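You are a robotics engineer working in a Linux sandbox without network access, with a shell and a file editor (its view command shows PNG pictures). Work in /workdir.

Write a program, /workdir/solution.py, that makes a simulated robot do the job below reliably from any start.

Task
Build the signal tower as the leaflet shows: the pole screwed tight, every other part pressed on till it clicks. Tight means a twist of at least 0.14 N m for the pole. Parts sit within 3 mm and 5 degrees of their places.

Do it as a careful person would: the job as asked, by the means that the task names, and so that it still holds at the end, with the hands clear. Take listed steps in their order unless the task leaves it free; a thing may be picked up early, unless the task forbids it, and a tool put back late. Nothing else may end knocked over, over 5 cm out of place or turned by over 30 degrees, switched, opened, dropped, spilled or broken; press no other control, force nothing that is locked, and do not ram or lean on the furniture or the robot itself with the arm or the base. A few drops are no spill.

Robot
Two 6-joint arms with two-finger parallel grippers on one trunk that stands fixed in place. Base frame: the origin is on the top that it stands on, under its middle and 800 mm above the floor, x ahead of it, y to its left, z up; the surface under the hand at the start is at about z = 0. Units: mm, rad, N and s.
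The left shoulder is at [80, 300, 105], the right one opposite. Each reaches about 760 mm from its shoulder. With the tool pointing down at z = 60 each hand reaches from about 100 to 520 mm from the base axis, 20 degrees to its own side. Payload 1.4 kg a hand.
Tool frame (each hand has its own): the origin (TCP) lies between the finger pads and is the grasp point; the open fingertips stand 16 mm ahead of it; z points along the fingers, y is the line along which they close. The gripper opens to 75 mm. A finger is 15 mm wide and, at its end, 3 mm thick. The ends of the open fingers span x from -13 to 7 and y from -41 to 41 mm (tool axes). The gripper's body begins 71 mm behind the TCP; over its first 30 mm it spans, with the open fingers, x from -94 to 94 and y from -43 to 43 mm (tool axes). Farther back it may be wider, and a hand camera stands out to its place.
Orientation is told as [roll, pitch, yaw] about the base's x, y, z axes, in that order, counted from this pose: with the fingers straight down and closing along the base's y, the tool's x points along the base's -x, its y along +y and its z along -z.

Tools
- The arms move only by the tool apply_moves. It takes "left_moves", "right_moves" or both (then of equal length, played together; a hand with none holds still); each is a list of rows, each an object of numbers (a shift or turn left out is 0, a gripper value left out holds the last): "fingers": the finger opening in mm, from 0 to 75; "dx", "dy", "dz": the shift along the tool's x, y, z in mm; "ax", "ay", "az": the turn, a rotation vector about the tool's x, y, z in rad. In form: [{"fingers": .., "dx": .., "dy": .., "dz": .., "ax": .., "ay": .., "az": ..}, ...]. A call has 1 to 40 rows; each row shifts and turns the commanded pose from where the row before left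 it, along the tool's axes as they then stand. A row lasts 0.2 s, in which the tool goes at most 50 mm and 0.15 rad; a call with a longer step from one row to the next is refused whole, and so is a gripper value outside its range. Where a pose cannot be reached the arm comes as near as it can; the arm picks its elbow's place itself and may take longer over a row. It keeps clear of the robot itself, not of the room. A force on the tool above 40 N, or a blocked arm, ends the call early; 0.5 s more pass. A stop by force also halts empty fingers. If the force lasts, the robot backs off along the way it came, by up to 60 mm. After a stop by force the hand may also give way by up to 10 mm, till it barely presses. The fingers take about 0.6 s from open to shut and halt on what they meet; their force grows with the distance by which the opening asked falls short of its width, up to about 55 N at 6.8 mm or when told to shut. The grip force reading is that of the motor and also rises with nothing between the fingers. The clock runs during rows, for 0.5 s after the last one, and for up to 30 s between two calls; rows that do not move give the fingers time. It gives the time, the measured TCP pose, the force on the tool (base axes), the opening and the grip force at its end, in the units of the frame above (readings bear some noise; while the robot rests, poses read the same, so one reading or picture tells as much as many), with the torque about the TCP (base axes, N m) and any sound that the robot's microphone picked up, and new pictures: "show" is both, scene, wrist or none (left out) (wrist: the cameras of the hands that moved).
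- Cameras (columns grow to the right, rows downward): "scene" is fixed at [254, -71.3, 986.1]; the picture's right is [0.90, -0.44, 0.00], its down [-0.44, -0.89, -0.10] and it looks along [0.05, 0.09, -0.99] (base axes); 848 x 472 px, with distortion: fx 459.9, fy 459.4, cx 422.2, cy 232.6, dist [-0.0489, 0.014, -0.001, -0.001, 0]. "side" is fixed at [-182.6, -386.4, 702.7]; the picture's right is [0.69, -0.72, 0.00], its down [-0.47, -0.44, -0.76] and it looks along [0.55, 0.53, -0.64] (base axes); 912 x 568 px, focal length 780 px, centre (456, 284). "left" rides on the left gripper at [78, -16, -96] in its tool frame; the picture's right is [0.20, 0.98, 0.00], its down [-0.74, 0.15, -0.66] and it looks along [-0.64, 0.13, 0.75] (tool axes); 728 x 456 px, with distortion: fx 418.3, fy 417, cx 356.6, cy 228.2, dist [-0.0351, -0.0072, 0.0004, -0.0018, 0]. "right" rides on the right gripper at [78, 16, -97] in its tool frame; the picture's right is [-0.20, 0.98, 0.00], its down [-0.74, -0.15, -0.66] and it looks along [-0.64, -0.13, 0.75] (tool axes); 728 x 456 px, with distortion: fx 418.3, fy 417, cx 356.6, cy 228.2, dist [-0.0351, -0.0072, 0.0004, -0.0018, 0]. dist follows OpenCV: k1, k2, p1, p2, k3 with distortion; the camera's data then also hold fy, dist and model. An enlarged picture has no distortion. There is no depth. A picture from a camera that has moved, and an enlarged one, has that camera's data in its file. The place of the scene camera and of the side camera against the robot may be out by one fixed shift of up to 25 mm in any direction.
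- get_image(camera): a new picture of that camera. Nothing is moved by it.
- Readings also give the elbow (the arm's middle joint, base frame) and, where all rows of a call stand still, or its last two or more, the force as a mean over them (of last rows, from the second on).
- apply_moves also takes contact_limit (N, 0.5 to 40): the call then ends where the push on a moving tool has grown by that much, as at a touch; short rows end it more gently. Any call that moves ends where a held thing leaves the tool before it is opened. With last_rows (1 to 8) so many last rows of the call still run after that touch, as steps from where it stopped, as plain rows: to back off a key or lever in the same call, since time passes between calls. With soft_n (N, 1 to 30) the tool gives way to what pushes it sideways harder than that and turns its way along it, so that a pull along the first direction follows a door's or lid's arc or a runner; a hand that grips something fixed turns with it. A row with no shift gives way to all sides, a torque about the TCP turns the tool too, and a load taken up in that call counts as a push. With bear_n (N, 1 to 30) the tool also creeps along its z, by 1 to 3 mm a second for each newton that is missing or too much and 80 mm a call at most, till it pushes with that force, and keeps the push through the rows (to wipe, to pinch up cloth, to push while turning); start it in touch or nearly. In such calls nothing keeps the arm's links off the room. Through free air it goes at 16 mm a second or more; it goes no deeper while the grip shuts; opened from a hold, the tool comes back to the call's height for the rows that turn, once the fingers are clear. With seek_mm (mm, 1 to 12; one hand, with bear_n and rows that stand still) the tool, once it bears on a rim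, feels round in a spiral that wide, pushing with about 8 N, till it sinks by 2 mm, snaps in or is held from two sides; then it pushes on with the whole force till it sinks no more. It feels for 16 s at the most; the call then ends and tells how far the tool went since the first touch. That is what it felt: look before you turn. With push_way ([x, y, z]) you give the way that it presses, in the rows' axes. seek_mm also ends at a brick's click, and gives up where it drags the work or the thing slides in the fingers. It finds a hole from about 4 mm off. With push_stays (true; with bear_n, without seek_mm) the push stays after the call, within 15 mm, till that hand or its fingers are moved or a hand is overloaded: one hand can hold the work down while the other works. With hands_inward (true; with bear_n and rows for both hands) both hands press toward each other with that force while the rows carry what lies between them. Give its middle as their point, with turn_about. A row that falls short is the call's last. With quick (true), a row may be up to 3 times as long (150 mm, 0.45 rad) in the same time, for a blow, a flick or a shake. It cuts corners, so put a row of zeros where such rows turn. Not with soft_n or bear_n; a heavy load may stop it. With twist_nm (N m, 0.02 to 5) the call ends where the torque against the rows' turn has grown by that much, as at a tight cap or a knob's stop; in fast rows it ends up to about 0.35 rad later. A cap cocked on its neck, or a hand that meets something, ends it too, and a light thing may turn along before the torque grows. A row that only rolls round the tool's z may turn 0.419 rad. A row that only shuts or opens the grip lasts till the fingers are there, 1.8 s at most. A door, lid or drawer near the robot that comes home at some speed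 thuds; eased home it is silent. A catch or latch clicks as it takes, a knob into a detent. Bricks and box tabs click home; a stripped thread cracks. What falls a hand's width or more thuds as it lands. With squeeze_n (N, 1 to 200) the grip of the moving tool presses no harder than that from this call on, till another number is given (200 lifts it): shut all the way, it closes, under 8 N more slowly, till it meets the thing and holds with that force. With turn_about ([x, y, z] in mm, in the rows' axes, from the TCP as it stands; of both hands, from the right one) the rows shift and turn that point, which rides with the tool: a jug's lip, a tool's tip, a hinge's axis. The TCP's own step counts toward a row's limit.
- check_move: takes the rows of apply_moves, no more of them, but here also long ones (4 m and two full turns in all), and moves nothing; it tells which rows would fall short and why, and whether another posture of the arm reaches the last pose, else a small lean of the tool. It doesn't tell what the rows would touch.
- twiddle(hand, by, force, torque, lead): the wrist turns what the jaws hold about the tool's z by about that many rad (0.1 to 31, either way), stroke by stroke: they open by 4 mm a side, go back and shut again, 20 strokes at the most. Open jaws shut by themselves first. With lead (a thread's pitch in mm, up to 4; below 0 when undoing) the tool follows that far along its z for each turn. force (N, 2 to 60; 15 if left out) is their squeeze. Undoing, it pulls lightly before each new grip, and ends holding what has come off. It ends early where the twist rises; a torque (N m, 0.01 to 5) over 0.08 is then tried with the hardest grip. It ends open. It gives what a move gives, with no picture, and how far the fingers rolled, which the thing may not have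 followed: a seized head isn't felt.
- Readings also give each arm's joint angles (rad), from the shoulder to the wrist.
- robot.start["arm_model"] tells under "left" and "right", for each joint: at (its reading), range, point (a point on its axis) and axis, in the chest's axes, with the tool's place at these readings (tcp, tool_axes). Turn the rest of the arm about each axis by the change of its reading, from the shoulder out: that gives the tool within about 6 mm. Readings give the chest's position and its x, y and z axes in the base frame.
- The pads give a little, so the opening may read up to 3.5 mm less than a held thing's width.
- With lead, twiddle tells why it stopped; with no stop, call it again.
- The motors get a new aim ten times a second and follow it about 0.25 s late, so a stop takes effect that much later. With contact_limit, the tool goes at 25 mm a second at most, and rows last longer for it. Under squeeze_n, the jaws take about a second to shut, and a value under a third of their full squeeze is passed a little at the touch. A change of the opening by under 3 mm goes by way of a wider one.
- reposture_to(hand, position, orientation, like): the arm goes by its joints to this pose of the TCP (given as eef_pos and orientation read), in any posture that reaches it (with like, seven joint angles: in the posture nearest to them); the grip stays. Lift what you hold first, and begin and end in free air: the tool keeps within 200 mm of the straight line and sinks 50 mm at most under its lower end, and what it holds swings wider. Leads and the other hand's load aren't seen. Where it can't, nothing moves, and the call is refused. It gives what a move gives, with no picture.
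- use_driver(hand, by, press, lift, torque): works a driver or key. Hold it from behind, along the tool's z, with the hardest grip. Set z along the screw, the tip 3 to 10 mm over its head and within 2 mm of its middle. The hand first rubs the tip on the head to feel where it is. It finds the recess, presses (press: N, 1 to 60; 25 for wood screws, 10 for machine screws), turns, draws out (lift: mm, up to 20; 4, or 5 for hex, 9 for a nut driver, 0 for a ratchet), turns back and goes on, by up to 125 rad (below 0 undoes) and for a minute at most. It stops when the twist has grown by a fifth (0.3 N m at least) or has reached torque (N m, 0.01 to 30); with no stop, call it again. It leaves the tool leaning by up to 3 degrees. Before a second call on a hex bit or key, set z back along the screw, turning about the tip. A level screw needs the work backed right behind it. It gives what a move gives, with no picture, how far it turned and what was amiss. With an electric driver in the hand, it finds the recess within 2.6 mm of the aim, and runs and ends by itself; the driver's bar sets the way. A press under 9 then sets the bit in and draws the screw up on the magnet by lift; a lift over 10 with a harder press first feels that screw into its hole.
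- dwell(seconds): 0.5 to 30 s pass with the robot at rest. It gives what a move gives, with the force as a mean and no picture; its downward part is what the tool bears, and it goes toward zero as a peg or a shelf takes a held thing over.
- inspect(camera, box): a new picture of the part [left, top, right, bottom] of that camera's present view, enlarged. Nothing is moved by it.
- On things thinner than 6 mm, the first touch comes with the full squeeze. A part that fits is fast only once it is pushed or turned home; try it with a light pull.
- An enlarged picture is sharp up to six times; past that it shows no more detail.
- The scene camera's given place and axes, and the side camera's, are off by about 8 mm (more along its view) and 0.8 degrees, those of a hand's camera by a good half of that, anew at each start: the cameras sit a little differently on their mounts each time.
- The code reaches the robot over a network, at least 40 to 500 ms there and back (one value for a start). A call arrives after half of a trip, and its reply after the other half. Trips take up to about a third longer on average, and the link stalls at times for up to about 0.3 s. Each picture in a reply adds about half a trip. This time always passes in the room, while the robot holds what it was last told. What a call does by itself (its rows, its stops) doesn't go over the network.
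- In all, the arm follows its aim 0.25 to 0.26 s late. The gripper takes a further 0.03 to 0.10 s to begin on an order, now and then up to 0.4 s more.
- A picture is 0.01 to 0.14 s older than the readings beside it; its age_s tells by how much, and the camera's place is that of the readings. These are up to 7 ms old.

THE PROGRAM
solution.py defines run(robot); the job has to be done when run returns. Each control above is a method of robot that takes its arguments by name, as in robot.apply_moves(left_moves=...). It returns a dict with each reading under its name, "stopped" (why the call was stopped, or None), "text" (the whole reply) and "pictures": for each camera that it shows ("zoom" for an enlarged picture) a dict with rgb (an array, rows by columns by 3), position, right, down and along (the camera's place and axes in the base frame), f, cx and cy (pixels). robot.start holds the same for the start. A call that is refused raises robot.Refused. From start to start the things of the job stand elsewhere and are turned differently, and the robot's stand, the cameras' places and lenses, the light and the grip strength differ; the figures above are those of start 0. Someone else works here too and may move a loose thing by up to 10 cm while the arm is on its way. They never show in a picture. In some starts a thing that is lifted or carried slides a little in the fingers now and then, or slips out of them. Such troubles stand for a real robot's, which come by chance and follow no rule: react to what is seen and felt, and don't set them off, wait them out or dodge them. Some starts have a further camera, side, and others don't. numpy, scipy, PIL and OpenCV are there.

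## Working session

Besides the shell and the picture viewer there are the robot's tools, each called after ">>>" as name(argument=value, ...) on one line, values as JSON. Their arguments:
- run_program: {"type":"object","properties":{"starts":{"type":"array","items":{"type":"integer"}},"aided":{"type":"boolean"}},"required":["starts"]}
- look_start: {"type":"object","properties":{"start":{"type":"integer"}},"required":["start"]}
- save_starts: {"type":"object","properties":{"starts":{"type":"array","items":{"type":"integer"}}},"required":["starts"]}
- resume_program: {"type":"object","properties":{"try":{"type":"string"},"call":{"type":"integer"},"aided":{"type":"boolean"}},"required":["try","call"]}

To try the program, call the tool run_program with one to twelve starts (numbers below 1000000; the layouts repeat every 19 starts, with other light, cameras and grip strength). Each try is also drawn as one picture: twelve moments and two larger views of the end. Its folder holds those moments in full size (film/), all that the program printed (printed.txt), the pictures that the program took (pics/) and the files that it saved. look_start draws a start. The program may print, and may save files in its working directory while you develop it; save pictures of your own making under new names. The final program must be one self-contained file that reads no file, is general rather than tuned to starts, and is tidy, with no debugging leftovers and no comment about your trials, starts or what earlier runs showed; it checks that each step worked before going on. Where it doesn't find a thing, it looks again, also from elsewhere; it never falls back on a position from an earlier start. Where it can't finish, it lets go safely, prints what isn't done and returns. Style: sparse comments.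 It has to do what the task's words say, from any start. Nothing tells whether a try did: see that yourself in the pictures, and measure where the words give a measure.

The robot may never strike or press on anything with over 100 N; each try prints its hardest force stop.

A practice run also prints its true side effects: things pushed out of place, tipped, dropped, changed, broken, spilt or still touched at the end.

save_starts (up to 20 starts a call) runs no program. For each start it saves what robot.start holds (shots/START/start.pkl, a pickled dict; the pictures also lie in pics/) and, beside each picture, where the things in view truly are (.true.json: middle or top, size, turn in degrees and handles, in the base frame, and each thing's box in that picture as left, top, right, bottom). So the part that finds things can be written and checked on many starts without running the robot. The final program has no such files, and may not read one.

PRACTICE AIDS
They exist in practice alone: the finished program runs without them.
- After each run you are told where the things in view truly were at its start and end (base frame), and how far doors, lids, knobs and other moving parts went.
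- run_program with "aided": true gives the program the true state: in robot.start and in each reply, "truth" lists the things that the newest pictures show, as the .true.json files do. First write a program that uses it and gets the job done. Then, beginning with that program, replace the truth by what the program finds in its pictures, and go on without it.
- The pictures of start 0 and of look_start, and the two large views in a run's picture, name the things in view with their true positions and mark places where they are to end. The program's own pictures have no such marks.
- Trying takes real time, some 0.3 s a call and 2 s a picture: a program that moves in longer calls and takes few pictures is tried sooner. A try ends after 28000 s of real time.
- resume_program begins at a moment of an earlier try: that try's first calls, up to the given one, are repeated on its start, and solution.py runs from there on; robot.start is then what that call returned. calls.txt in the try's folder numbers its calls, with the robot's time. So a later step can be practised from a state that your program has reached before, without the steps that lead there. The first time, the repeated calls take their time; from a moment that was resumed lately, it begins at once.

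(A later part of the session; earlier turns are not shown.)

```bash
cd /workdir && sed -n 330,800p src/g_build.py
```

```text
        arm.fingers(0, squeeze_n=34 if self.turned < 4 * 360 else 50)
        arm.fingers(0)
        if not arm.grips(POLE):
            raise Setback("the fingers missed the pole")
        pressing, twists = [arm.loaded(q, self.world.seat(STACK[0]).p, -4 * UP) for q in way], []
        for at in range(2, len(way), 2):
            arm.play(pressing[at - 1:at + 1])
            twists.append(arm.reply[arm.name + "_moment"][2])
            if tight(twists):
                break
        arm.play([arm.q])
        arm.fingers(wide(STACK[0]))
        return at, twists

    def screw(self):
        """Turns the pole stroke by stroke. The squeeze is such that the fingers slip before the thread could strip."""
        world, pole = self.world, STACK[0]
        if self.setbacks:
            self.survey()
        arm, p, R = plan_strokes(world, self.arms, Pose(world.seat(pole).at(POLE_UNSCREWED / 2), UP))
        at = middle = len(p) // 2
        arm.grip = wide(pole)
        p = p + self.sight_tower(arm, p[at] - BACK_OFF * R[at, :, 2], R[at]) * [1, 1, 0]
        arm.glide(p[at] - BACK_OFF * R[at, :, 2], R[at], step=12.)
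        arm.glide(p[at], R[at], 2.)
        way, twists, limit = arm.joints(p, R), [], self.turned + 5 * 360
        while not tight(twists) and self.turned < limit:
            at, twists = self.stroke(arm, way, at)
            self.turned += at * STROKE_STEP
        crossed = self.turned < 1.5 * 360
        while crossed and self.turned > -90:
            back, _ = self.stroke(arm, way[::-1], len(way) - 1 - at)
            at, self.turned = len(way) - 1 - back, self.turned - back * STROKE_STEP
        arm.play(way[np.linspace(at, middle, abs(at - middle) + 1).round().astype(int)])
        self.back_off(arm)
        if crossed or not tight(twists):
            raise Setback("the thread has not caught")

    # ------------------------------------------------------------ the whole job

    def recover(self):
        """After a setback: opens hands that hold nothing, and brings the arms into free air."""
        for arm in self.arms:
            if arm.held:
                arm.fingers(0)
                if arm.held[0] in self.world.built or not arm.grips(arm.held[0].shape):
                    arm.held = None
            if abs(arm.q[0]) < 1.4:
                if not arm.held:
                    arm.fingers(min(75, max(arm.grip, arm.opening + 15)))
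                self.back_off(arm)

    def add(self, part):
        if part not in self.world.built:
            self.survey()
            self.mount(next((arm for arm in self.arms if arm.held), None) or self.fetch(part))

    def stand_clear(self):
        for arm in self.arms:
            if arm.held:
                self.put_down(arm, stagings(self.world, arm.held[0]))
        for arm in self.arms:
            self.park(arm)

    def persist(self, name, step, tries):
        self.tried_grasps, self.tried_sights = [], []
        for self.setbacks in range(tries):
            try:
                if self.upset:
                    self.upset = False
                    self.recover()
                step()
                return True
            except (Setback, self.robot.Refused) as setback:
                print(f"{name}: {setback}")
                self.upset = True
        return False

    def build(self):
        steps = [("finding the foot", self.calibrate, 4)]
        steps += [(f"putting on the {part.name}", lambda part=part: self.add(part), 10) for part in STACK]
        steps.insert(2, ("screwing the pole tight", self.screw, 4))
        while steps and self.persist(*steps[0]):
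            steps.pop(0)
        self.persist("standing clear", self.stand_clear, 3)
        print("Not done: " + ", ".join(name for name, _, _ in steps) if steps else "The tower is built.")


def tight(twists):
    """The twist readings bear the joints' friction, so it takes several high ones in a row."""
    high = [twist > TIGHT_TWIST for twist in twists[-3:]]
    return high == [True] * 3 or (high[-2:] == [True] * 2 and twists[-1] > 1.35 * TIGHT_TWIST)


def run(robot):
    Builder(robot).build()
```

```bash
cd /workdir && cat src/a_geometry.py src/b_shapes.py src/xdev.py; cat tr.sh off.py; cat exp_self2.py
```

```text
"""Builds the signal tower: screws the pole onto the foot, then presses the other parts on in the leaflet's order."""
import re
from dataclasses import dataclass
from functools import lru_cache

import cv2
import numpy as np
from scipy import ndimage
from scipy.optimize import least_squares
from scipy.spatial.transform import Rotation

UP = np.array([0., 0, 1])
DOWN = np.diag([-1., 1, -1])


def unit(v):
    return v / np.maximum(np.sqrt((v * v).sum(-1, keepdims=True)), 1e-9)


def length(v):
    return np.linalg.norm(v, axis=-1)


def rot(v):
    return Rotation.from_rotvec(np.reshape(v, (-1, 3))).as_matrix().reshape(np.shape(v) + (3,))


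def rotvec(R):
    return Rotation.from_matrix(R).as_rotvec()


def about(axis, angle):
    return rot(np.multiply.outer(angle, np.eye(3)[axis]))


def heading(angle):
    return np.stack([np.cos(angle), np.sin(angle), 0 * angle], -1)


def bearing(v):
    return np.arctan2(v[..., 1], v[..., 0])


def grid(*values):
    """All combinations of the values, as one flat array for each."""
    return [g.ravel() for g in np.meshgrid(*values, indexing="ij")]


def frame_of(axis):
    x, y, z = axis
    sign = 1. if z >= 0 else -1.
    a = -1 / (sign + z)
    return np.array([[1 + sign * x * x * a, x * y * a, x], [sign * x * y * a, sign + y * y * a, y], [-sign * x, -y, z]])


def degrees_between(a, b):
    return np.degrees(np.arccos(np.clip(a @ b, -1, 1)))


def turn_between(a, b):
    return rot(unit(np.cross(a, b)) * np.radians(degrees_between(a, b)))


class Setback(Exception):
    """A step did not work; it may on another try."""


# ---------------------------------------------------------------- kinematics

class Chain:
    """One arm. Joint angles: swing, shoulder, elbow, wrist pitch, wrist side, roll."""
    LOW = np.array([-2.3, -1.3, .42, -1.536, -1.4, -2.059])
    HIGH = np.array([2.3, 2., 2.95, 1.536, 1.4, 2.059])
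    OFFSET, UPPER, FORE, BEND, WRIST = 20., 264., np.hypot(245, 60), np.arctan2(60, 245), 74.
    TOOL = np.array([44., 0, 166.3])

    def __init__(self, base):
        self.base = base

    def links(self, q):
        """Shoulder, elbow, wrist, the crossing of the last two axes, TCP; and the tool's axes."""
        out = heading(q[..., 0])
        def along(angle):
            return out * np.sin(angle)[..., None] + UP * np.cos(angle)[..., None]
        pitch = q[..., 1] + q[..., 2] + q[..., 3]
        shoulder = self.base + self.OFFSET * out
        elbow = shoulder + self.UPPER * along(q[..., 1])
        wrist = elbow + self.FORE * along(q[..., 1] + q[..., 2] - self.BEND)
        cross = wrist + self.WRIST * along(pitch)
        R = about(2, q[..., 0]) @ about(1, pitch - np.pi) @ about(0, q[..., 4]) @ about(2, q[..., 5]) @ DOWN
        return shoulder, elbow, wrist, cross, cross + R @ self.TOOL, R

    def pose(self, q):
        return self.links(q)[4:]

    def joints(self, p, R):
        """Joint angles of tool poses, NaN where they are out of reach."""
        w = p - R @ self.TOOL - self.base
        swing = bearing(w)
        M = about(2, -swing) @ R @ DOWN
        pitch = np.arctan2(M[..., 0, 2], M[..., 2, 2]) + np.pi
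        r = np.hypot(w[..., 0], w[..., 1]) - self.OFFSET - self.WRIST * np.sin(pitch)
        z = w[..., 2] - self.WRIST * np.cos(pitch)
        c = (r ** 2 + z ** 2 - self.UPPER ** 2 - self.FORE ** 2) / (2 * self.UPPER * self.FORE)
        knee = np.arccos(np.where(abs(c) < 1, c, np.nan))
        lift = np.arctan2(r, z) - np.arctan2(self.FORE * np.sin(knee), self.UPPER + self.FORE * np.cos(knee))
        return np.stack([swing, lift, knee + self.BEND, pitch - lift - knee - self.BEND,
                         -np.arcsin(np.clip(M[..., 1, 2], -1, 1)), np.arctan2(M[..., 1, 0], M[..., 1, 1])], -1)

    def jacobian(self, q, point):
        """Motion of a point that rides with the tool (rows 0 to 2) and its turn (rows 3 to 5) for each joint."""
        shoulder, elbow, wrist, cross, _, R = self.links(q)
        side = heading(q[0] + np.pi / 2)
        axes = np.array([UP, side, side, side, np.cross(side, unit(wrist - cross)), -R[:, 2]])
        return np.c_[np.cross(axes, point - np.array([self.base, shoulder, elbow, wrist, cross, cross])), axes].T


# ---------------------------------------------------------------- shapes

class Shape:
    """A round part: its outline (radius, height) from bottom to top, and the circles that show on it.

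    A circle is (radius, height, and the slopes in degrees of the two faces that must look at the camera).
    Edges lower than shaded are lost in the part's shadow; lower than bare it lacks the part's colour.
    """

    def __init__(self, outline, circles, bulk=None, shaded=-1, bare=-1):
        self.outline = np.array(outline, float)
        self.circles = np.array(circles, float)
        self.radius, self.height = self.outline.max(0)
        self.shaded, self.bare = shaded, bare
        self.bulk = bulk or [(self.radius, self.height)]
        d = unit(np.diff(self.outline, axis=0))
        self.normals = np.c_[d[:, 1], -d[:, 0]]

    def inside(self, X, margin):
        z = X[..., 2]
        r = np.interp(z, self.outline[1:-1, 1], self.outline[1:-1, 0])
        return (z > -margin) & (z < self.height + margin) & (np.hypot(X[..., 0], X[..., 1]) < r + margin)

    @lru_cache(maxsize=None)
    def samples(self, step):
        """Points on the rings, with the normals of the faces that meet there; and points on the walls."""
        corners = [(*p, a, b, False) for p, a, b in zip(self.outline[1:-1], self.normals[:-1], self.normals[1:])
                   if a[0] * b[1] > a[1] * b[0]]
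        drawn = [(r, z, *heading(np.radians(slopes))[:, :2], True) for r, z, *slopes in self.circles]
        rings = []
        for r, z, a, b, always in corners + drawn:
            out = heading(np.linspace(0, 2 * np.pi, max(12, int(2 * np.pi * r / step)), endpoint=False))
            rings.append((r * out + z * UP, np.cross(UP, out), a[0] * out + a[1] * UP, b[0] * out + b[1] * UP,
                          np.full(len(out), always)))
        walls = [(*(p + (i + .5) / count * (q - p)), *n) for p, q, n in zip(self.outline, self.outline[1:], self.normals)
                 if n[0] > .3 for count in [int(np.linalg.norm(q - p) / step + .3)] for i in range(count)]
        return [np.concatenate(column) for column in zip(*rings)], np.reshape(walls, (-1, 4))

    def edges(self, eye, step):
        """Points and tangents of the edges seen from eye, all in the shape's own frame."""
        (X, T, A, B, always), walls = self.samples(1.25 ** round(np.log(step) / np.log(1.25)))
        sight = unit(eye - X)
        a, b = (sight * A).sum(1), (sight * B).sum(1)
        shown = np.where(always, np.minimum(a, b) > .05, a * b < 0)
        r, z, nr, nz = np.tile(walls.T, 2)[..., None]
        c = (r - nz * (eye[2] - z) / nr)[:, 0] / max(np.hypot(eye[0], eye[1]), 1e-6)
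        out = heading(bearing(eye) + np.arccos(np.clip(c, -1, 1)) * np.repeat([-1, 1], len(walls)))
        X, T = np.vstack([X[shown], (r * out + z * UP)[abs(c) < 1]]), np.vstack([T[shown], (nr * UP - nz * out)[abs(c) < 1]])
        depths = 1.5 * ((2 * self.radius + self.height) / 1.5) ** (np.arange(13)[:, None] / 13)
        seen = ~self.inside(X[:, None] + unit(eye - X)[:, None] * depths, -.25).any(1) & (X[:, 2] > self.shaded)
        return X[seen], T[seen]


FOOT = Shape([(0, 0), (60, 0), (60, 14), (59.4, 15.4), (58, 16), (5.5, 22), (5.5, 33), (4.8, 34), (0, 34)],
             [(4.8, 34, 40, 90), (5.3, 22, 0, 80), (59.6, 15, 0, 80)], bulk=[(60, 17), (30, 20), (6, 34)], shaded=1)
SCREWS = 43.7 * heading(np.arange(4) * np.pi / 2) + 20.9 * UP
POLE = Shape([(0, 0), (11.6, 0), (12.35, .9), (12.35, 49.7), (11.9, 50), (8.9, 50), (8.9, 60.4), (7.4, 62), (0, 62)],
             [(12.3, 14.3, 0, 0), (12.15, 49.9, 0, 90), (7.4, 62, 45, 90), (12, .4, -90, 0), (6.5, 0, -90, -90)])
SOCKET = [(8.4, 0, 90, 90), (6.25, 0, 90, 90), (20.8, -1.6, 0, 45)]
RECESS = [(24.1, .5, -90, 0), (21.3, 0, -90, -90)]
TERMINAL = Shape([(0, 0), (23.9, 0), (24.75, .9), (24.7, 31.2), (23.9, 32), (20.85, 32), (20.85, 36.4), (19.2, 38), (0, 38)],
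                 [*np.add(SOCKET, [0, 38, 0, 0]), (24.7, 31.2, 0, 45), (24.75, 13.5, 0, 0), (24.7, 24.3, 0, 0), RECESS[0],
                  (9.3, 0, -90, -90)])
LENS = Shape([(0, 0), (23.7, 0), (24.5, .9), (24.5, 41.6), (24.1, 42), (20.8, 42), (20.8, 46.4), (19.2, 48), (0, 48)],
             [*np.add(SOCKET, [0, 48, 0, 0]), (24.25, 41.9, 0, 90), (20.85, 42, 0, 90), *RECESS])
LAMP = Shape([(0, 0), (3.2, 0), (4.6, 1.5), (4.6, 9), (8.45, 9), (8.45, 30), (7.4, 31), (0, 31)],
             [(8.25, 30.5, 0, 90), (8.45, 9, -90, 0)], bare=8.9)
COVER = Shape([(0, 0), (23.85, 0), (24.85, 1), (24.85, 15), (24.6, 16), (23.85, 16.7), (22.85, 17), (0, 17)],
              [(24.85, 8.45, 0, 0), *RECESS])


@dataclass(frozen=True)
class Part:
    """A piece of the tower, and the height of its underside there."""
    name: str
    shape: Shape
    colour: str
    seat: float


BASE = Part("foot", FOOT, "black", 0)
STACK = [Part("pole", POLE, "metal", 23), Part("terminal unit", TERMINAL, "black", 73),
         Part("green lamp", LAMP, "green", 102.5), Part("green lens", LENS, "green", 106),
         Part("yellow lamp", LAMP, "yellow", 144.5), Part("yellow lens", LENS, "yellow", 148),
         Part("red lamp", LAMP, "red", 186.5), Part("red lens", LENS, "red", 190), Part("top cover", COVER, "black", 232)]


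@dataclass
class Pose:
    """Where a round part is: the middle of its underside, and its axis."""
    p: np.ndarray
    axis: np.ndarray

    def at(self, height):
        return self.p + height * self.axis

    def out_of(self, p, R):
        return Pose(p + R @ self.p, R @ self.axis)

    def within(self, p, R):
        return Pose((self.p - p) @ R, self.axis @ R)

    @property
    def tilt(self):
        return degrees_between(self.axis, UP)


def solid(shape, pose, margin=1.):
    return lambda X: shape.inside((X - pose.p) @ frame_of(pose.axis), margin)


# Along the tool's z: the x of a finger's slanted edge, and the finger's thickness. Its straight edge is at x = 7.
FINGER_Z = np.array([-71., -55, -42, -35, -20, 0, 16])
FINGER_X = np.array([-96., -94, -66, -55, -39, -17, -6])
FINGER_THICK = np.array([30., 30, 28, 24, 16, 9, 3])
FINGER_EDGE = 7.
PAD_EDGE = np.array([(5.3, 0, 15), (-5.7, 0, 15), (-17.8, 0, 1.5), (-28, 0, -11)])
TIP = np.array([0., 0, 15])


def in_fingers(X, opening, margin):
    x, y, z = X[..., 0], abs(X[..., 1]) - opening / 2, X[..., 2]
    return ((z < FINGER_Z[-1] + margin) & (x < FINGER_EDGE + margin) & (x > np.interp(z, FINGER_Z, FINGER_X) - margin)
            & (y > -margin) & (y < np.interp(z, FINGER_Z, FINGER_THICK) + margin))


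# ======== development hooks
import builtins, pickle, time, traceback, sys
np.set_printoptions(precision=1, suppress=True, linewidth=200)
_T = {}; _LOG = []; _B = []; _N = [0]
def trace(*a):
    with open('trace.txt', 'a') as f: builtins.print(*a, file=f)
def print(*a):
    builtins.print(*a); trace('!!!!', *a)
class _Count:
    def __init__(s, robot): s.r = robot; s.start = robot.start; s.Refused = robot.Refused
    def __getattr__(s, k):
        def f(**kw):
            _N[0] += 1; r = getattr(s.r, k)(**kw)
            for t in r.get('truth') or []: _T[t['name']] = t
            return r
        return f
def _caller(n=2):
    f = sys._getframe(n); out = []
    while f and len(out) < 2:
        if f.f_code.co_name not in ('glide', 'fingers', 'go', 'wrapped', '<genexpr>', '<lambda>', '<listcomp>'): out.append(f.f_code.co_name)
        f = f.f_back
    return '<'.join(out)
def _wrap(owner, name, after):
    old = owner[name] if isinstance(owner, dict) else getattr(owner, name)
    def wrapped(*a, **k):
        out = None; t = time.process_time()
        try:
            out = old(*a, **k); return out
        finally:
            try: after(out, time.process_time() - t, *a, **k)
            except Exception: trace(traceback.format_exc())
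    owner.__setitem__(name, wrapped) if isinstance(owner, dict) else setattr(owner, name, wrapped)
def _played(out, t, a, *r, **k):
    r = a.reply; h = a.name; p, R = a.pose()
    more = [l for l in r['text'].split('\n') if l and not l.startswith(('left_', 'right_', 'time_s', 'chest', 'left joints', 'right joints', 'truth', 'head'))]
    trace(f"  #{_N[0]} {r['time_s']:.0f}s {h[0]} {_caller(3)}", p, 'lag', np.round(1000 * (a.aim - a.read)).astype(int), 'F', r[h + '_wrist_force'], 'Mz', r[h + '_moment'][2], 'op', r[h + '_opening'], r[h + '_gripper_force'], r['stopped'] or '', more or '')
_wrap(Arm, 'play', _played)
_V = []
def _keep(v, tag):
    v.n = len(_V); _V.append(0); v.marks = []
    pickle.dump((tag, dict(rgb=cv2.imencode('.png', v.rgb)[1], f=v.f[0], fy=v.f[1], cx=v.c[0], cy=v.c[1]), v.t, v.R, v.extra), open('views.pkl', 'ab'))
def _looked(v, t, a, *r, **k):
    v.extra = dict(arm=a.name, q=a.q, read=a.read, pose=a.pose(), opening=a.opening, held=a.held and (a.held[0].name, a.held[1].p, a.held[1].axis), call=_N[0]); _keep(v, _caller(3))
_wrap(Arm, 'look', _looked)
def _topped(v, t, *a, **k): v.extra = dict(call=_N[0], truth=dict(_T)); _keep(v, 'top')
_wrap(globals(), 'top_view', _topped)
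def _truth(part):
    t = _T.get({'foot': 'tower foot'}.get(part.name, part.name.replace(' lamp', ' plug-in lamp')))
    return t and (np.array(t['centre']), t['tilt'])
def _mark(v, shape, pose):
    if hasattr(v, 'n'): pickle.dump((v.n, [k for k, s in globals().items() if s is shape and k.isupper()][0], pose.p, pose.axis), open('marks.pkl', 'ab'))
def _refound(out, t, v, part, pose, *a, **k):
    _mark(v, part.shape, out[1]); trace(f'    view {v.n} refind {part.name} {t:.1f}s', out[1].p - pose.p, f'turned {degrees_between(out[1].axis, pose.axis):.1f} edges {out[0]:.2f} like {likeness(v, part, out[1]):.2f}')
_wrap(globals(), 'refind', _refound)
_P = [0]
def _polished(out, t, *a, **k): _P[0] = out[0]
_wrap(globals(), 'polish', _polished)
def _searched(out, t, v, part, *a, **k):
    if out and k.get('close'): _mark(v, part.shape, out[0][1]); trace(f'    view {v.n} search {part.name} {t:.1f}s', [(round(float(s), 2), round(float(p.tilt))) for s, p in out[:5]])
_wrap(globals(), 'search', _searched)
def _updated(out, t, w, v, parts):
    trace(f'  survey view {v.n} {t:.0f}s foot', w.foot, 'leaflet', w.leaflet[0], 'gain', np.round(w.gain, 3))
    for part, (s, pose) in w.leads.items(): _mark(v, part.shape, pose)
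    trace('    ', ' | '.join(f'{part.name} {s:.2f} {w.real(pose.at(part.shape.height / 2))[:2].round().astype(int)} {pose.tilt:.0f}' for part, (s, pose) in w.leads.items()))
_wrap(World, 'update', _updated)
def _inspected(out, t, b, part, guess):
    trace('  inspect', part.name, out and (out.at(part.shape.height / 2), round(out.tilt), out.at(part.shape.height / 2) - guess.at(part.shape.height / 2)), 'truth', _truth(part))
_wrap(Builder, 'inspect', _inspected)
def _slant(h): return round(float(np.degrees(np.arctan2(h.axis[0], -h.axis[2]))), 1)
def _planned(out, t, w, arms, part, pose, failed):
    if out:
        arm, hold, q, st = out; trace(f'  plan {part.name} {t:.1f}s', arm.name, 'slant', _slant(hold), hold.p, 'q', np.degrees(q).round(), 'pick', best_grasps(w, arm, part, pose, hold)[0], 'mount', mounting_costs(w, arm, part, hold)[0], st and ('staging', st.p, st.axis))
_wrap(globals(), 'plan_grasp', _planned)
_oldhold = Builder.check_hold
def check_hold(b, arm):
    part, h0 = arm.held; _oldhold(b, arm); h1 = arm.held[1]
    trace(f'    view {len(_V) - 1} hold', h1.at(part.shape.height / 2) - h0.at(part.shape.height / 2), 'slant', _slant(h0), '->', _slant(h1), 'y', h1.p[1].round(1), f'edges {_P[0]:.2f}')
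    P = h1.out_of(*arm.pose()); pickle.dump((len(_V) - 1, [k for k, s in globals().items() if s is part.shape and k.isupper()][0], P.p, P.axis), open('marks.pkl', 'ab'))
Builder.check_hold = check_hold
def _calibrated(out, t, arms, sight, tips):
    trace(f'  calibrated {t:.1f}s foot', out[0], 'truth', _truth(BASE), 'n', len(sight), 'worst', round(out[1], 1))
    for a in arms: trace('    ', a.name, np.degrees(a.offsets), a.mount_error[:3], np.degrees(a.mount_error[3:]), round(a.zoom, 3))
_wrap(globals(), 'calibrate', _calibrated)
_oldfeel = Builder.feel_home
def feel_home(b, arm, part, p, R, entry):
    n = _N[0]; trace('  target', p, 'entry', entry)
    try: _oldfeel(b, arm, part, p, R, entry)
    finally:
        d = arm.pose()[0] - p; L = about(2, bearing(np.cross(R[:, 1], UP)))
        trace('  HOME', part.name, arm.name, 'calls', _N[0] - n, 'latched', arm.latched, 'off', d @ L, 'slant', _slant(arm.held[1]), 'q', np.degrees(arm.q).round())
Builder.feel_home = feel_home
def _stroked(out, t, *a):
    if out: trace('  strokes', out[0].name, 7.5 * (len(out[1]) - 1), 'deg, lean', degrees_between(-out[2][0][:, 2], UP).round())
_wrap(globals(), 'plan_strokes', _stroked)
_run = run
def run(robot):
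    t = time.time()
    try: _run(_Count(robot))
    except Exception: trace(traceback.format_exc()); raise
    finally: trace('END calls', _N[0], 'cpu', round(time.process_time()), 'real', round(time.time() - t))
#!/bin/bash
# tr.sh RUN START [from-pattern] [n]
f=$(ls -d runs/$(printf %03d $1)_start$2)/trace.txt
if [ -n "$3" ]; then grep -m1 -n -- "$3" $f | cut -d: -f1 | { read n; sed -n "$((n-${5:-0})),$((n+${4:-40}))p" $f; }; else cat $f; fi | sed -E 's/ +/ /g; s/\[ /[/g; s/ \]/]/g' | cut -c1-${W:-190}
from see import *
def offline(d, n=0):
    s=int(d.split('start')[1])
    class Rb: start=load(s%19)
    arms=[Arm(Rb,'left'),Arm(Rb,'right')]; w=World(arms)
    V=views(d); v=getview(V[n]); w.update(v,STACK)
    return w,arms,V
def slant(h): return round(float(np.degrees(np.arctan2(h.axis[0], -h.axis[2]))), 1)
def show_plan(w,arms,part,pose):
    try: arm,hold,q,st=plan_grasp(w,arms,part,pose,[])
    except Setback as e: print(part.name,e); return
    print(part.name, pose.at(part.shape.height/2).round(), round(pose.tilt), arm.name,'slant',slant(hold),hold.p,'q',np.degrees(q).round(),'pick',best_grasps(w,arm,part,pose,hold)[0],'mount',mounting_costs(w,arm,part,hold)[0],st and ('staging',st.p,st.axis))
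    return arm,hold,q,st

import pickle
def run(robot):
    log = []; cands = pickle.load(open('/workdir/cand16.pkl', 'rb'))
    arms = [Arm(robot, "left"), Arm(robot, "right")]
    for k, parked in ((0, None), (1, [1.55, -.25, 1.75, .9, 0, 0]), (1, [1.55, .25, 1.4, .9, 0, 0]), (1, [2.2, .0, 1.6, .9, 0, 0])):
        arm, other = arms[k], arms[1 - k]
        parked = other.parked if parked is None else np.array(parked)
        other.play([parked]); other.synchronise()
        home = np.array([-.6, .3, 1.7, 1.2, 0, 0]) if k == 0 else np.array([1.0, .5, 1.2, 1.0, 0, 0]); arm.play([home]); arm.synchronise()
        for n, q in enumerate(cands[k]):
            p, R = arm.pose(q); pre = arm.joints(p - 50 * R[:, 2], R)
            if arm.room(pre) < 0: pre = q
            aims = np.r_[np.linspace(arm.aim, pre, 16)[:-1], np.linspace(pre, q, 26)]; p, R = arm.nominal.pose(aims)
            steps = np.c_[np.einsum("nij,ni->nj", R[:-1], np.diff(p, axis=0)), rotvec(R[:-1].transpose(0, 2, 1) @ R[1:])]
            rows = [dict(zip(("dx", "dy", "dz", "ax", "ay", "az"), row.tolist())) for row in steps]
            rows[0]["fingers"] = 34.
            try: text = robot.check_move(**{arm.name + "_moves": rows})["text"]
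            except robot.Refused as e: text = "REFUSED " + str(e)
            log.append((arm.name, aims, parked, text))
        pickle.dump(log, open("self.pkl", "wb"))
```

```bash
cd /workdir && cat src/c_vision.py
```

```text
# ---------------------------------------------------------------- vision

HUES = {"red": (358, 12), "yellow": (43, 8), "green": (135, 22), "blue": (217, 12)}


def ramp(x, zero, one):
    return np.clip((x - zero) / (one - zero), 0, 1)


def sample(image, u):
    """The image's values at a list or a table of picture points."""
    values = cv2.remap(image, np.float32(u).reshape(len(u), -1, 2), None, cv2.INTER_LINEAR)
    return values.reshape(u.shape[:-1] + image.shape[2:])


def doubled(n):
    """Directions with twice their angle, so that opposite ones count alike."""
    return np.float32(np.c_[n[:, 0] ** 2 - n[:, 1] ** 2, 2 * n[:, 0] * n[:, 1]])


def camera_pose(picture):
    u, _, v = np.linalg.svd(np.array([picture["right"], picture["down"], picture["along"]]).T)
    return np.array(picture["position"], float), u @ v


class Eye:
    """A camera without distortion, and the solids known to block its sight."""

    def __init__(self, picture, t, R, blockers=()):
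        self.t, self.R, self.blockers = t, R, list(blockers)
        self.f = np.array([picture["f"], picture.get("fy", picture["f"])])
        self.c = np.array([picture["cx"], picture["cy"]])
        self.size = np.array(picture["rgb"].shape[1::-1])

    def project(self, X):
        c = (X - self.t) @ self.R
        return self.f * c[..., :2] / np.maximum(c[..., 2:], 1) + self.c

    def on_level(self, u, z):
        d = np.concatenate([(u - self.c) / self.f, np.ones(u.shape[:-1] + (1,))], -1) @ self.R.T
        return self.t + d * (z - self.t[2]) / np.minimum(d[..., 2:], -.05)

    def scale(self, X):
        return self.f[0] / max((X - self.t) @ self.R[:, 2], 1)

    def holds(self, u, margin=4):
        return ((u > margin) & (u < self.size - margin)).all(-1)

    def sees(self, X):
        seen = self.holds(self.project(X))
        if not self.blockers:
            return seen
        rays = X[:, None] + unit(self.t - X)[:, None] * np.r_[0:60:2., 60:300:4.][:, None]
        ahead = (rays - self.t) @ self.R[:, 2] > 20
        for blocker in self.blockers:
            seen &= ~(blocker(rays) & ahead).any(1)
        return seen

    def outline(self, shape, pose, step):
        F = frame_of(pose.axis)
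        X, T = shape.edges((self.t - pose.p) @ F, step)
        return X @ F.T + pose.p, T @ F.T

    def share_seen(self, shape, pose):
        return self.sees(self.outline(shape, pose, 4.)[0]).mean()

    def trace(self, X, T):
        """Picture points and picture normals of edge points with tangents."""
        u = self.project(X)
        d = unit(self.project(X + .1 * T) - u)
        return u, np.c_[-d[:, 1], d[:, 0]]

    def pull(self, X, n):
        """How far the picture of each point X moves along n for a shift of X."""
        c = (X - self.t) @ self.R
        return np.c_[n * self.f, -(n * self.f * c[:, :2]).sum(1) / c[:, 2]] / c[:, 2:] @ self.R.T


class View(Eye):
    """A picture; grain tells the direction of the edge at each pixel."""

    def __init__(self, picture, t, R, blockers=()):
        super().__init__(picture, t, R, blockers)
        self.rgb, self.tints = picture["rgb"], {}
        if np.any(picture.get("dist", 0)):
            K = np.array([[self.f[0], 0, self.c[0]], [0, self.f[1], self.c[1]], [0, 0, 1]])
            self.rgb = cv2.undistort(self.rgb, K, np.array(picture["dist"], float))
        self.tone = cv2.GaussianBlur(np.sqrt(self.rgb.astype(np.float32) + 10), (0, 0), .8)
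        gx, gy = cv2.Sobel(self.tone, -1, 1, 0) / 8, cv2.Sobel(self.tone, -1, 0, 1) / 8
        self.contrast = (gx * gx + gy * gy).sum(2, keepdims=True)
        self.grain = np.dstack([(gx * gx - gy * gy).sum(2), 2 * (gx * gy).sum(2)]) / (self.contrast + .01)

    def tint(self, colour):
        """How surely each pixel has a colour, from 0 to 1."""
        if colour not in self.tints:
            hue, saturation, value = cv2.split(cv2.cvtColor(self.rgb.astype(np.float32), cv2.COLOR_RGB2HSV))
            chroma = saturation * value / (value + 40)
            if colour in HUES:
                middle, width = HUES[colour]
                tint = ramp(chroma, .14, .3) * ramp(abs((hue - middle + 180) % 360 - 180), width + 8, width)
            elif colour == "brass":
                tint = ramp(self.tone[..., 0] - self.tone[..., 2], .8, 1.8)
            elif colour == "black":
                tint = ramp(chroma, .3, .18) * ramp(value, 150, 110)
            else:
                tint = np.maximum(ramp(chroma, .3, .18), self.tint("blue"))
            self.tints[colour] = tint
        return self.tints[colour]

    def snap(self, u, n, reach):
        """Offset along n from u to the likeliest edge, and that edge's strength."""
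        s = np.arange(-np.ceil(reach) - 1, np.ceil(reach) + 1.01, .5)
        across = u[:, None] + n[:, None] * s[:, None]
        t = np.c_[-n[:, 1], n[:, 0]][:, None]
        line = np.mean([cv2.remap(self.tone, (across + k * t).astype(np.float32), None, cv2.INTER_LINEAR,
                                  borderMode=cv2.BORDER_REPLICATE) for k in (-1.5, 0, 1.5)], 0)
        g = np.linalg.norm(line[:, 2:] - line[:, :-2], axis=2)
        before, g, after, s = g[:, :-2], g[:, 1:-1], g[:, 2:], s[2:-2]
        peak = (g >= after) & (g > before)
        best = np.arange(len(u)), (peak * g / (g + .4) * np.exp(-.8 * (s / reach) ** 2)).argmax(1)
        a, b, c, peak = before[best], g[best], after[best], peak[best]
        return s[best[1]] + peak * .25 * (a - c) / np.minimum(a - 2 * b + c, -1e-6), b * peak


def robust_step(J, off, strength, reach, prior, prior_off):
    x = np.zeros(J.shape[1])
    for _ in range(5):
        w = strength ** 2 / (strength ** 2 + .02) / (1 + ((off - J @ x) / (.35 * reach)) ** 2) * 60 / len(off) / reach ** 2
        x = np.linalg.solve((J.T * w) @ J + prior, J.T @ (w * off) + prior @ prior_off)
    return x


def fit(view, shape, pose, reach=2.5, prior=None, spread=(30., 30., 30.), tilt_spread=20.):
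    """Pulls the shape's edges onto the picture's; the spreads tell how far it may stray from the prior pose."""
    prior, half, k = prior or pose, shape.height / 2, view.scale(pose.at(shape.height / 2))
    weight = np.diag(np.r_[spread, np.radians(np.resize(tilt_spread, 2))] ** -2.)
    for mm in np.r_[np.geomspace(reach, .5, 7), .4, .4]:
        X, T = view.outline(shape, pose, max(.7, 4 / k))
        seen = view.sees(X)
        if seen.sum() < max(12, .25 * len(X)):
            break
        X, T, F, px = X[seen], T[seen], frame_of(pose.axis), max(mm * k, 1.5)
        u, n = view.trace(X, T)
        off, strength = view.snap(u, n, px)
        a = view.pull(X, n)
        x = robust_step(np.c_[a, np.cross(X - pose.at(half), a) @ F[:, :2]], off, strength, px, weight,
                        np.r_[prior.at(half) - pose.at(half), np.cross(pose.axis, prior.axis) @ F[:, :2]])
        axis = rot(F[:, :2] @ x[3:]) @ pose.axis
        pose = Pose(pose.at(half) + x[:3] - half * axis, axis)
    return pose


def sketch(view, part, pose, step):
    """What a part should look like: edge points with their normals, and (colour, weight, points) for its faces."""
    shape, F, k = part.shape, frame_of(pose.axis), view.scale(pose.p)
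    X, T = view.outline(shape, pose, step)
    body = view.project(X[(X - pose.p) @ pose.axis > shape.bare])
    rim = body[np.argmax(heading(np.arange(0, 6.28, .2))[:, :2] @ body.T, 1)]
    middle, facing = rim.mean(0), unit(view.t - pose.p) @ pose.axis
    faces = [(part.colour, .6, np.vstack([middle + share * (rim - middle) for share in (.4, .6, .8)]))]
    if part.colour in HUES:
        faces.append((part.colour, -.5, rim + 3.5 * k * unit(rim - middle)))
    if part.colour == "black" and shape is not FOOT and facing > .3:
        ring = view.project(pose.at(shape.height) + 7.6 * heading(np.arange(0, 6.28, .2)) @ F.T)
        faces.append(("brass", .3 if shape is TERMINAL else -.3, ring))
    if shape is POLE and abs(facing) < .6:
        height, across = grid(np.arange(3, 49, step), (-8, -4, 4, 8))
        sheen = pose.at(height[:, None]) + across[:, None] * unit(np.cross(view.t - pose.p, pose.axis))
        X, T = np.vstack([X, sheen]), np.vstack([T, 0 * sheen + pose.axis])
    if shape is COVER and .2 < facing < .96:
        out = heading(bearing((view.t - pose.p) @ F) + np.arange(-1.3, 1.3, step / shape.radius)) @ F.T
        X, T = np.vstack([X, pose.at(15.5) + shape.radius * out]), np.vstack([T, np.cross(pose.axis, out)])
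    return X, *view.trace(X, T), faces


def likeness(view, part, pose, colours=1.):
    """How well the picture shows that part in that pose, up to 1; with colours=0, by its edges alone."""
    X, u, n, faces = sketch(view, part, pose, max(.7, 3 / view.scale(pose.p)))
    seen = view.sees(X)
    if seen.sum() < max(12, .3 * len(X)):
        return 0.
    score = np.mean([(sample(view.grain, u + s * n) * doubled(n)).sum(1) for s in (-.5, .5)], 0)[seen].mean()
    return score + colours * sum(weight * sample(view.tint(colour), at).mean() - max(weight, 0) for colour, weight, at in faces)


def slide(view, part, poses, radius, level=False, peaks=1):
    """Slides the sketch of each pose over the picture by up to radius mm. Gives (match, pose), best first."""
    shape = part.shape
    middle = poses[0].at(shape.height / 2)
    zoom = min(1., 1.2 / view.scale(middle))
    k = zoom * view.scale(middle)
    m, pad = int(radius * k) + 1, int(k * (np.hypot(shape.radius, shape.height / 2) * 1.5 + 20))
    corner = view.project(middle) - (m + pad) / zoom
    colours = [part.colour, "brass"] if part.colour == "black" else [part.colour]
    patch = np.dstack([cv2.warpAffine(layer, np.c_[np.eye(2), -corner], (int(2 * (m + pad) / zoom),) * 2)
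                       for layer in (view.grain, *map(view.tint, colours))])
    patch = cv2.GaussianBlur(cv2.resize(patch, (2 * (m + pad),) * 2, interpolation=cv2.INTER_AREA), (0, 0), .7 * k)
    found = []
    for pose in poses:
        _, u, n, faces = sketch(view, part, pose, 1.5)
        marks = [(u, slice(2), doubled(n))] + [(at, 2 + colours.index(colour), weight / 2) for colour, weight, at in faces]
        stencil = np.zeros((2 * pad, 2 * pad, patch.shape[2]), np.float32)
        for at, layer, value in marks:
            column, row = np.clip(np.round((at - corner + .5) * zoom - .5).astype(int) - m, 0, 2 * pad - 1).T
            np.add.at(stencil[..., layer], (row, column), value / len(at))
        x, y, w, h = cv2.boundingRect(np.uint8(stencil.any(2)))
        match = cv2.matchTemplate(patch[y:y + h + 2 * m, x:x + w + 2 * m], stencil[y:y + h, x:x + w], cv2.TM_CCORR)
        match -= sum(max(weight, 0) / 2 for _, weight, _ in faces)
        middle = pose.at(shape.height / 2)
        for _ in range(peaks):
            _, best, _, at = cv2.minMaxLoc(match)
            cv2.circle(match, at, int(k * shape.radius), -9, -1)
            shift = view.R[:, :2] @ (np.array(at) - m) / zoom / view.scale(middle)
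            if level:
                shift = view.on_level(view.project(middle + shift), middle[2]) - middle
            found.append((best, Pose(pose.p + shift, pose.axis)))
    return sorted(found, key=lambda f: -f[0])


def polish(view, part, starts, **prior):
    """Fits from each start, then from starts around the best pose until that stays the best. Gives (likeness, pose)."""
    random, half = np.random.default_rng(0), part.shape.height / 2
    starts, score, pose, stale = list(starts), -np.inf, None, 0
    while starts or stale < (4 if score > .7 else 9):
        if not starts:
            size, sight = 1 + stale % 3, unit(pose.at(half) - view.t)
            axis = rot(.035 * size * random.normal(size=3)) @ pose.axis
            starts = [Pose(pose.at(half) + size * (.5 * random.normal(size=3) + 2 * random.normal() * sight) - half * axis, axis)]
            stale += 1
        other = fit(view, part.shape, starts.pop(0), **prior)
        merit = likeness(view, part, other, 0)
        if merit > score + .005:
            score, pose, stale = merit, other, 0
    return score, pose


def refind(view, part, pose, radius, depths=(0.,), tip=False, **prior):
    """Finds a part that is within radius mm of pose and turned about alike, or tipped a bit. Gives (likeness, pose)."""
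    sight = unit(pose.p - view.t)
    starts = slide(view, part, [Pose(pose.p + d * sight, pose.axis) for d in depths], radius)
    return polish(view, part, [pose] + [climb(view, part, start) if tip else start for _, start in starts[:2]], **prior)


def resting_height(shape, axis):
    """The height of a part's middle over what it rests on."""
    return abs(axis[2]) * shape.height / 2 + length(axis[:2]) * shape.radius


def resting(shape, spot, tilts):
    """Poses with the part's middle over a spot, tipped by these angles in all directions."""
    poses = []
    for tilt in np.radians(tilts):
        count = max(1, round(np.sin(tilt) * (14 + shape.height / 4)))
        axes = np.sin(tilt) * heading(np.arange(count) * 2 * np.pi / count) + np.cos(tilt) * UP
        poses += [Pose(spot + resting_height(shape, axis) * UP - shape.height / 2 * axis, axis) for axis in axes]
    return poses


def climb(view, part, pose):
    """Tips a pose and moves it along the line of sight for as long as its sketch gets better."""
    half, turn = part.shape.height / 2, .17
    for _ in range(7):
        middle = pose.at(half)
        axes = rot(turn * heading(np.arange(0, 6.2, 1.05)) @ frame_of(pose.axis).T) @ pose.axis
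        nearer = [Pose(pose.p + k * turn * (view.t - middle), pose.axis) for k in (0, -.2, .2)]
        best = slide(view, part, nearer + [Pose(middle - half * axis, axis) for axis in axes], 4)[0][1]
        if best.axis is pose.axis and abs((best.p - pose.p) @ view.R[:, 2]) < .1:
            turn /= 2
        pose = best
        if turn < .04:
            break
    return pose


def search(view, part, spots, radius, tilts, count, close=False):
    """Looks for a part within radius of spots on the table. Gives (likeness, pose), best first."""
    shape, starts, chosen = part.shape, [], []
    for spot in spots:
        starts += slide(view, part, resting(shape, spot, tilts), radius, level=True, peaks=1 + (radius > 30))
    for _, start in sorted(starts, key=lambda s: -s[0] - .05 * s[1].axis[2]):
        near = [c for c in chosen if np.linalg.norm(c.at(shape.height / 2) - start.at(shape.height / 2)) < 15]
        if len(chosen) < count and len(near) < 4:
            chosen += [start] * all(degrees_between(c.axis, start.axis) > 20 for c in near)
    if close:
        chosen += [climb(view, part, start) for start in chosen]
    poses = [fit(view, shape, start, spread=(10, 10, 6), tilt_spread=1. if part is BASE else 15.) for start in chosen]
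    return sorted(((likeness(view, part, pose) + .04 * pose.axis[2], pose) for pose in poses), key=lambda f: -f[0])


def search_close(view, part, guess):
    """The likeliest poses of a part in a close view, however it is turned."""
    middle = guess.at(part.shape.height / 2)
    found = search(view, part, [middle - resting_height(part.shape, guess.axis) * UP], 32, (0, 20, 45, 70, 90, 180), 5, close=True)
    found = [pose for _, pose in found[:4] if abs((pose.at(part.shape.height / 2) - middle)[2]) < 30]
    return [refind(view, part, guess, 25, tip=True)[1]] + [polish(view, part, [pose])[1] for pose in found[:1]] + found[1:]


def compare(views, part, pose):
    """Keeps a pose's axis and fits its place in each view. Gives the mean likeness, and the pose that suits all views."""
    half = part.shape.height / 2
    fits = [max((fit(view, part.shape, start, spread=(8, 8, 8), tilt_spread=.5) for start in (pose, slide(view, part, [pose], 10)[0][1])),
                key=lambda other: likeness(view, part, other)) for view in views]
    sights = [unit(other.at(half) - view.t) for view, other in zip(views, fits)]
    weights = [np.eye(3) - .9 * np.outer(sight, sight) for sight in sights]
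    middle = np.linalg.solve(sum(weights), sum(weight @ other.at(half) for weight, other in zip(weights, fits)))
    return np.mean([likeness(view, part, other) for view, other in zip(views, fits)]), Pose(middle - half * pose.axis, pose.axis)


def search_all(view, part, thorough=False):
    """Looks for a part on all of the table that a picture shows."""
    shape = part.shape
    if part.colour in HUES:
        _, _, stats, middles = cv2.connectedComponentsWithStats(np.uint8(view.tint(part.colour) > .5))
        spots = view.on_level(middles[1:], 6 + shape.height / 2)
        areas = stats[1:, cv2.CC_STAT_AREA] / np.array([view.scale(spot) for spot in spots]) ** 2
        spots, radius = spots[(areas > .7 * shape.radius ** 2) & (areas < 16 * shape.radius ** 2)], shape.radius + 2
    else:
        spots, radius = np.transpose(grid(*(np.arange(low + 75, high, 150) for low, high in AREA.T), [0])), 77
    spots[:, 2] = 0 if part is BASE else 6
    tilts = (0,) if part is BASE else (0, 30, 90, 180) if thorough else (0, 20) if part.colour == "black" else (0, 90)
    return search(view, part, spots[view.holds(view.project(spots), -60)], radius, tilts, 12)


def find_tips(views, t, R, opening):
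    """The point between the fingertips in the frame of a hand's camera, which sits at about t, R in the tool's frame."""
    blend = np.uint8(np.mean([view.rgb for view in views], 0))
    view = View(dict(rgb=blend, f=views[0].f[0], fy=views[0].f[1], cx=views[0].c[0], cy=views[0].c[1]), t, R)
    share = np.linspace(.1, .9, 10)[:, None, None]
    X = (PAD_EDGE[:-1] + share * np.diff(PAD_EDGE, axis=0)).reshape(-1, 3) + [0, opening / 2, 0]
    X, T = np.vstack([X, X * [1, -1, 1]]), np.tile(np.diff(PAD_EDGE, axis=0), (2 * len(share), 1))
    found = []
    for shift in np.transpose(grid(range(-8, 9, 4), range(-8, 9, 4), range(-16, 17, 8))) @ R.T:
        for px in (8, 5, 3, 2, 1.5, 1.5):
            u, n = view.trace(X + shift, unit(T))
            off, strength = view.snap(u, n, px)
            shift = shift + robust_step(view.pull(X + shift, n), off, strength, px, np.eye(3) / 100, -shift)
        found.append((np.mean(strength / (strength + .2) * (abs(off) < .8)), (TIP + shift - t) @ R))
    return max(found, key=lambda f: f[0])[1]


def find_screws(view, foot):
    """The foot's middle and axes in the camera's frame, by the dark sockets of its screws; None unless all four show."""
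    x, y = np.meshgrid(*[np.arange(-58, 58, .25)] * 2)
    u = view.project(foot.at(SCREWS[0, 2]) + np.dstack([x, y]) @ frame_of(foot.axis)[:, :2].T)
    flat = sample(view.tone.mean(2), u)
    ring = np.min([ndimage.shift(flat, 11 * way[:2], order=0) for way in heading(np.arange(0, 6.2, .52))], 0)
    depth = cv2.GaussianBlur(ring - flat, (0, 0), 2) * (abs(np.hypot(x, y) - SCREWS[0, 0]) < 11)
    spots = {}
    for _ in SCREWS:
        at = np.unravel_index(depth.argmax(), depth.shape)
        if depth[at] < .5:
            return None
        distance = np.hypot(x - x[at], y - y[at])
        dark = np.maximum(flat[at] + .8 * depth[at] - flat, 0) * (distance < 2.6)
        spots[np.arctan2(y[at], x[at])] = np.average(u.reshape(-1, 2), 0, np.minimum(dark, .5 * dark.max()).ravel())
        depth[distance < 40] = 0
    rays = (np.array([spots[angle] for angle in sorted(spots)]) - view.c) / view.f
    _, turn, p = cv2.solvePnP(SCREWS, rays, np.eye(3), None)
    p, R = p.ravel(), rot(turn.ravel())
    X = p + SCREWS @ R.T
    return (p, R) if abs(X[:, :2] - rays * X[:, 2:]).max() < .2 else None
```

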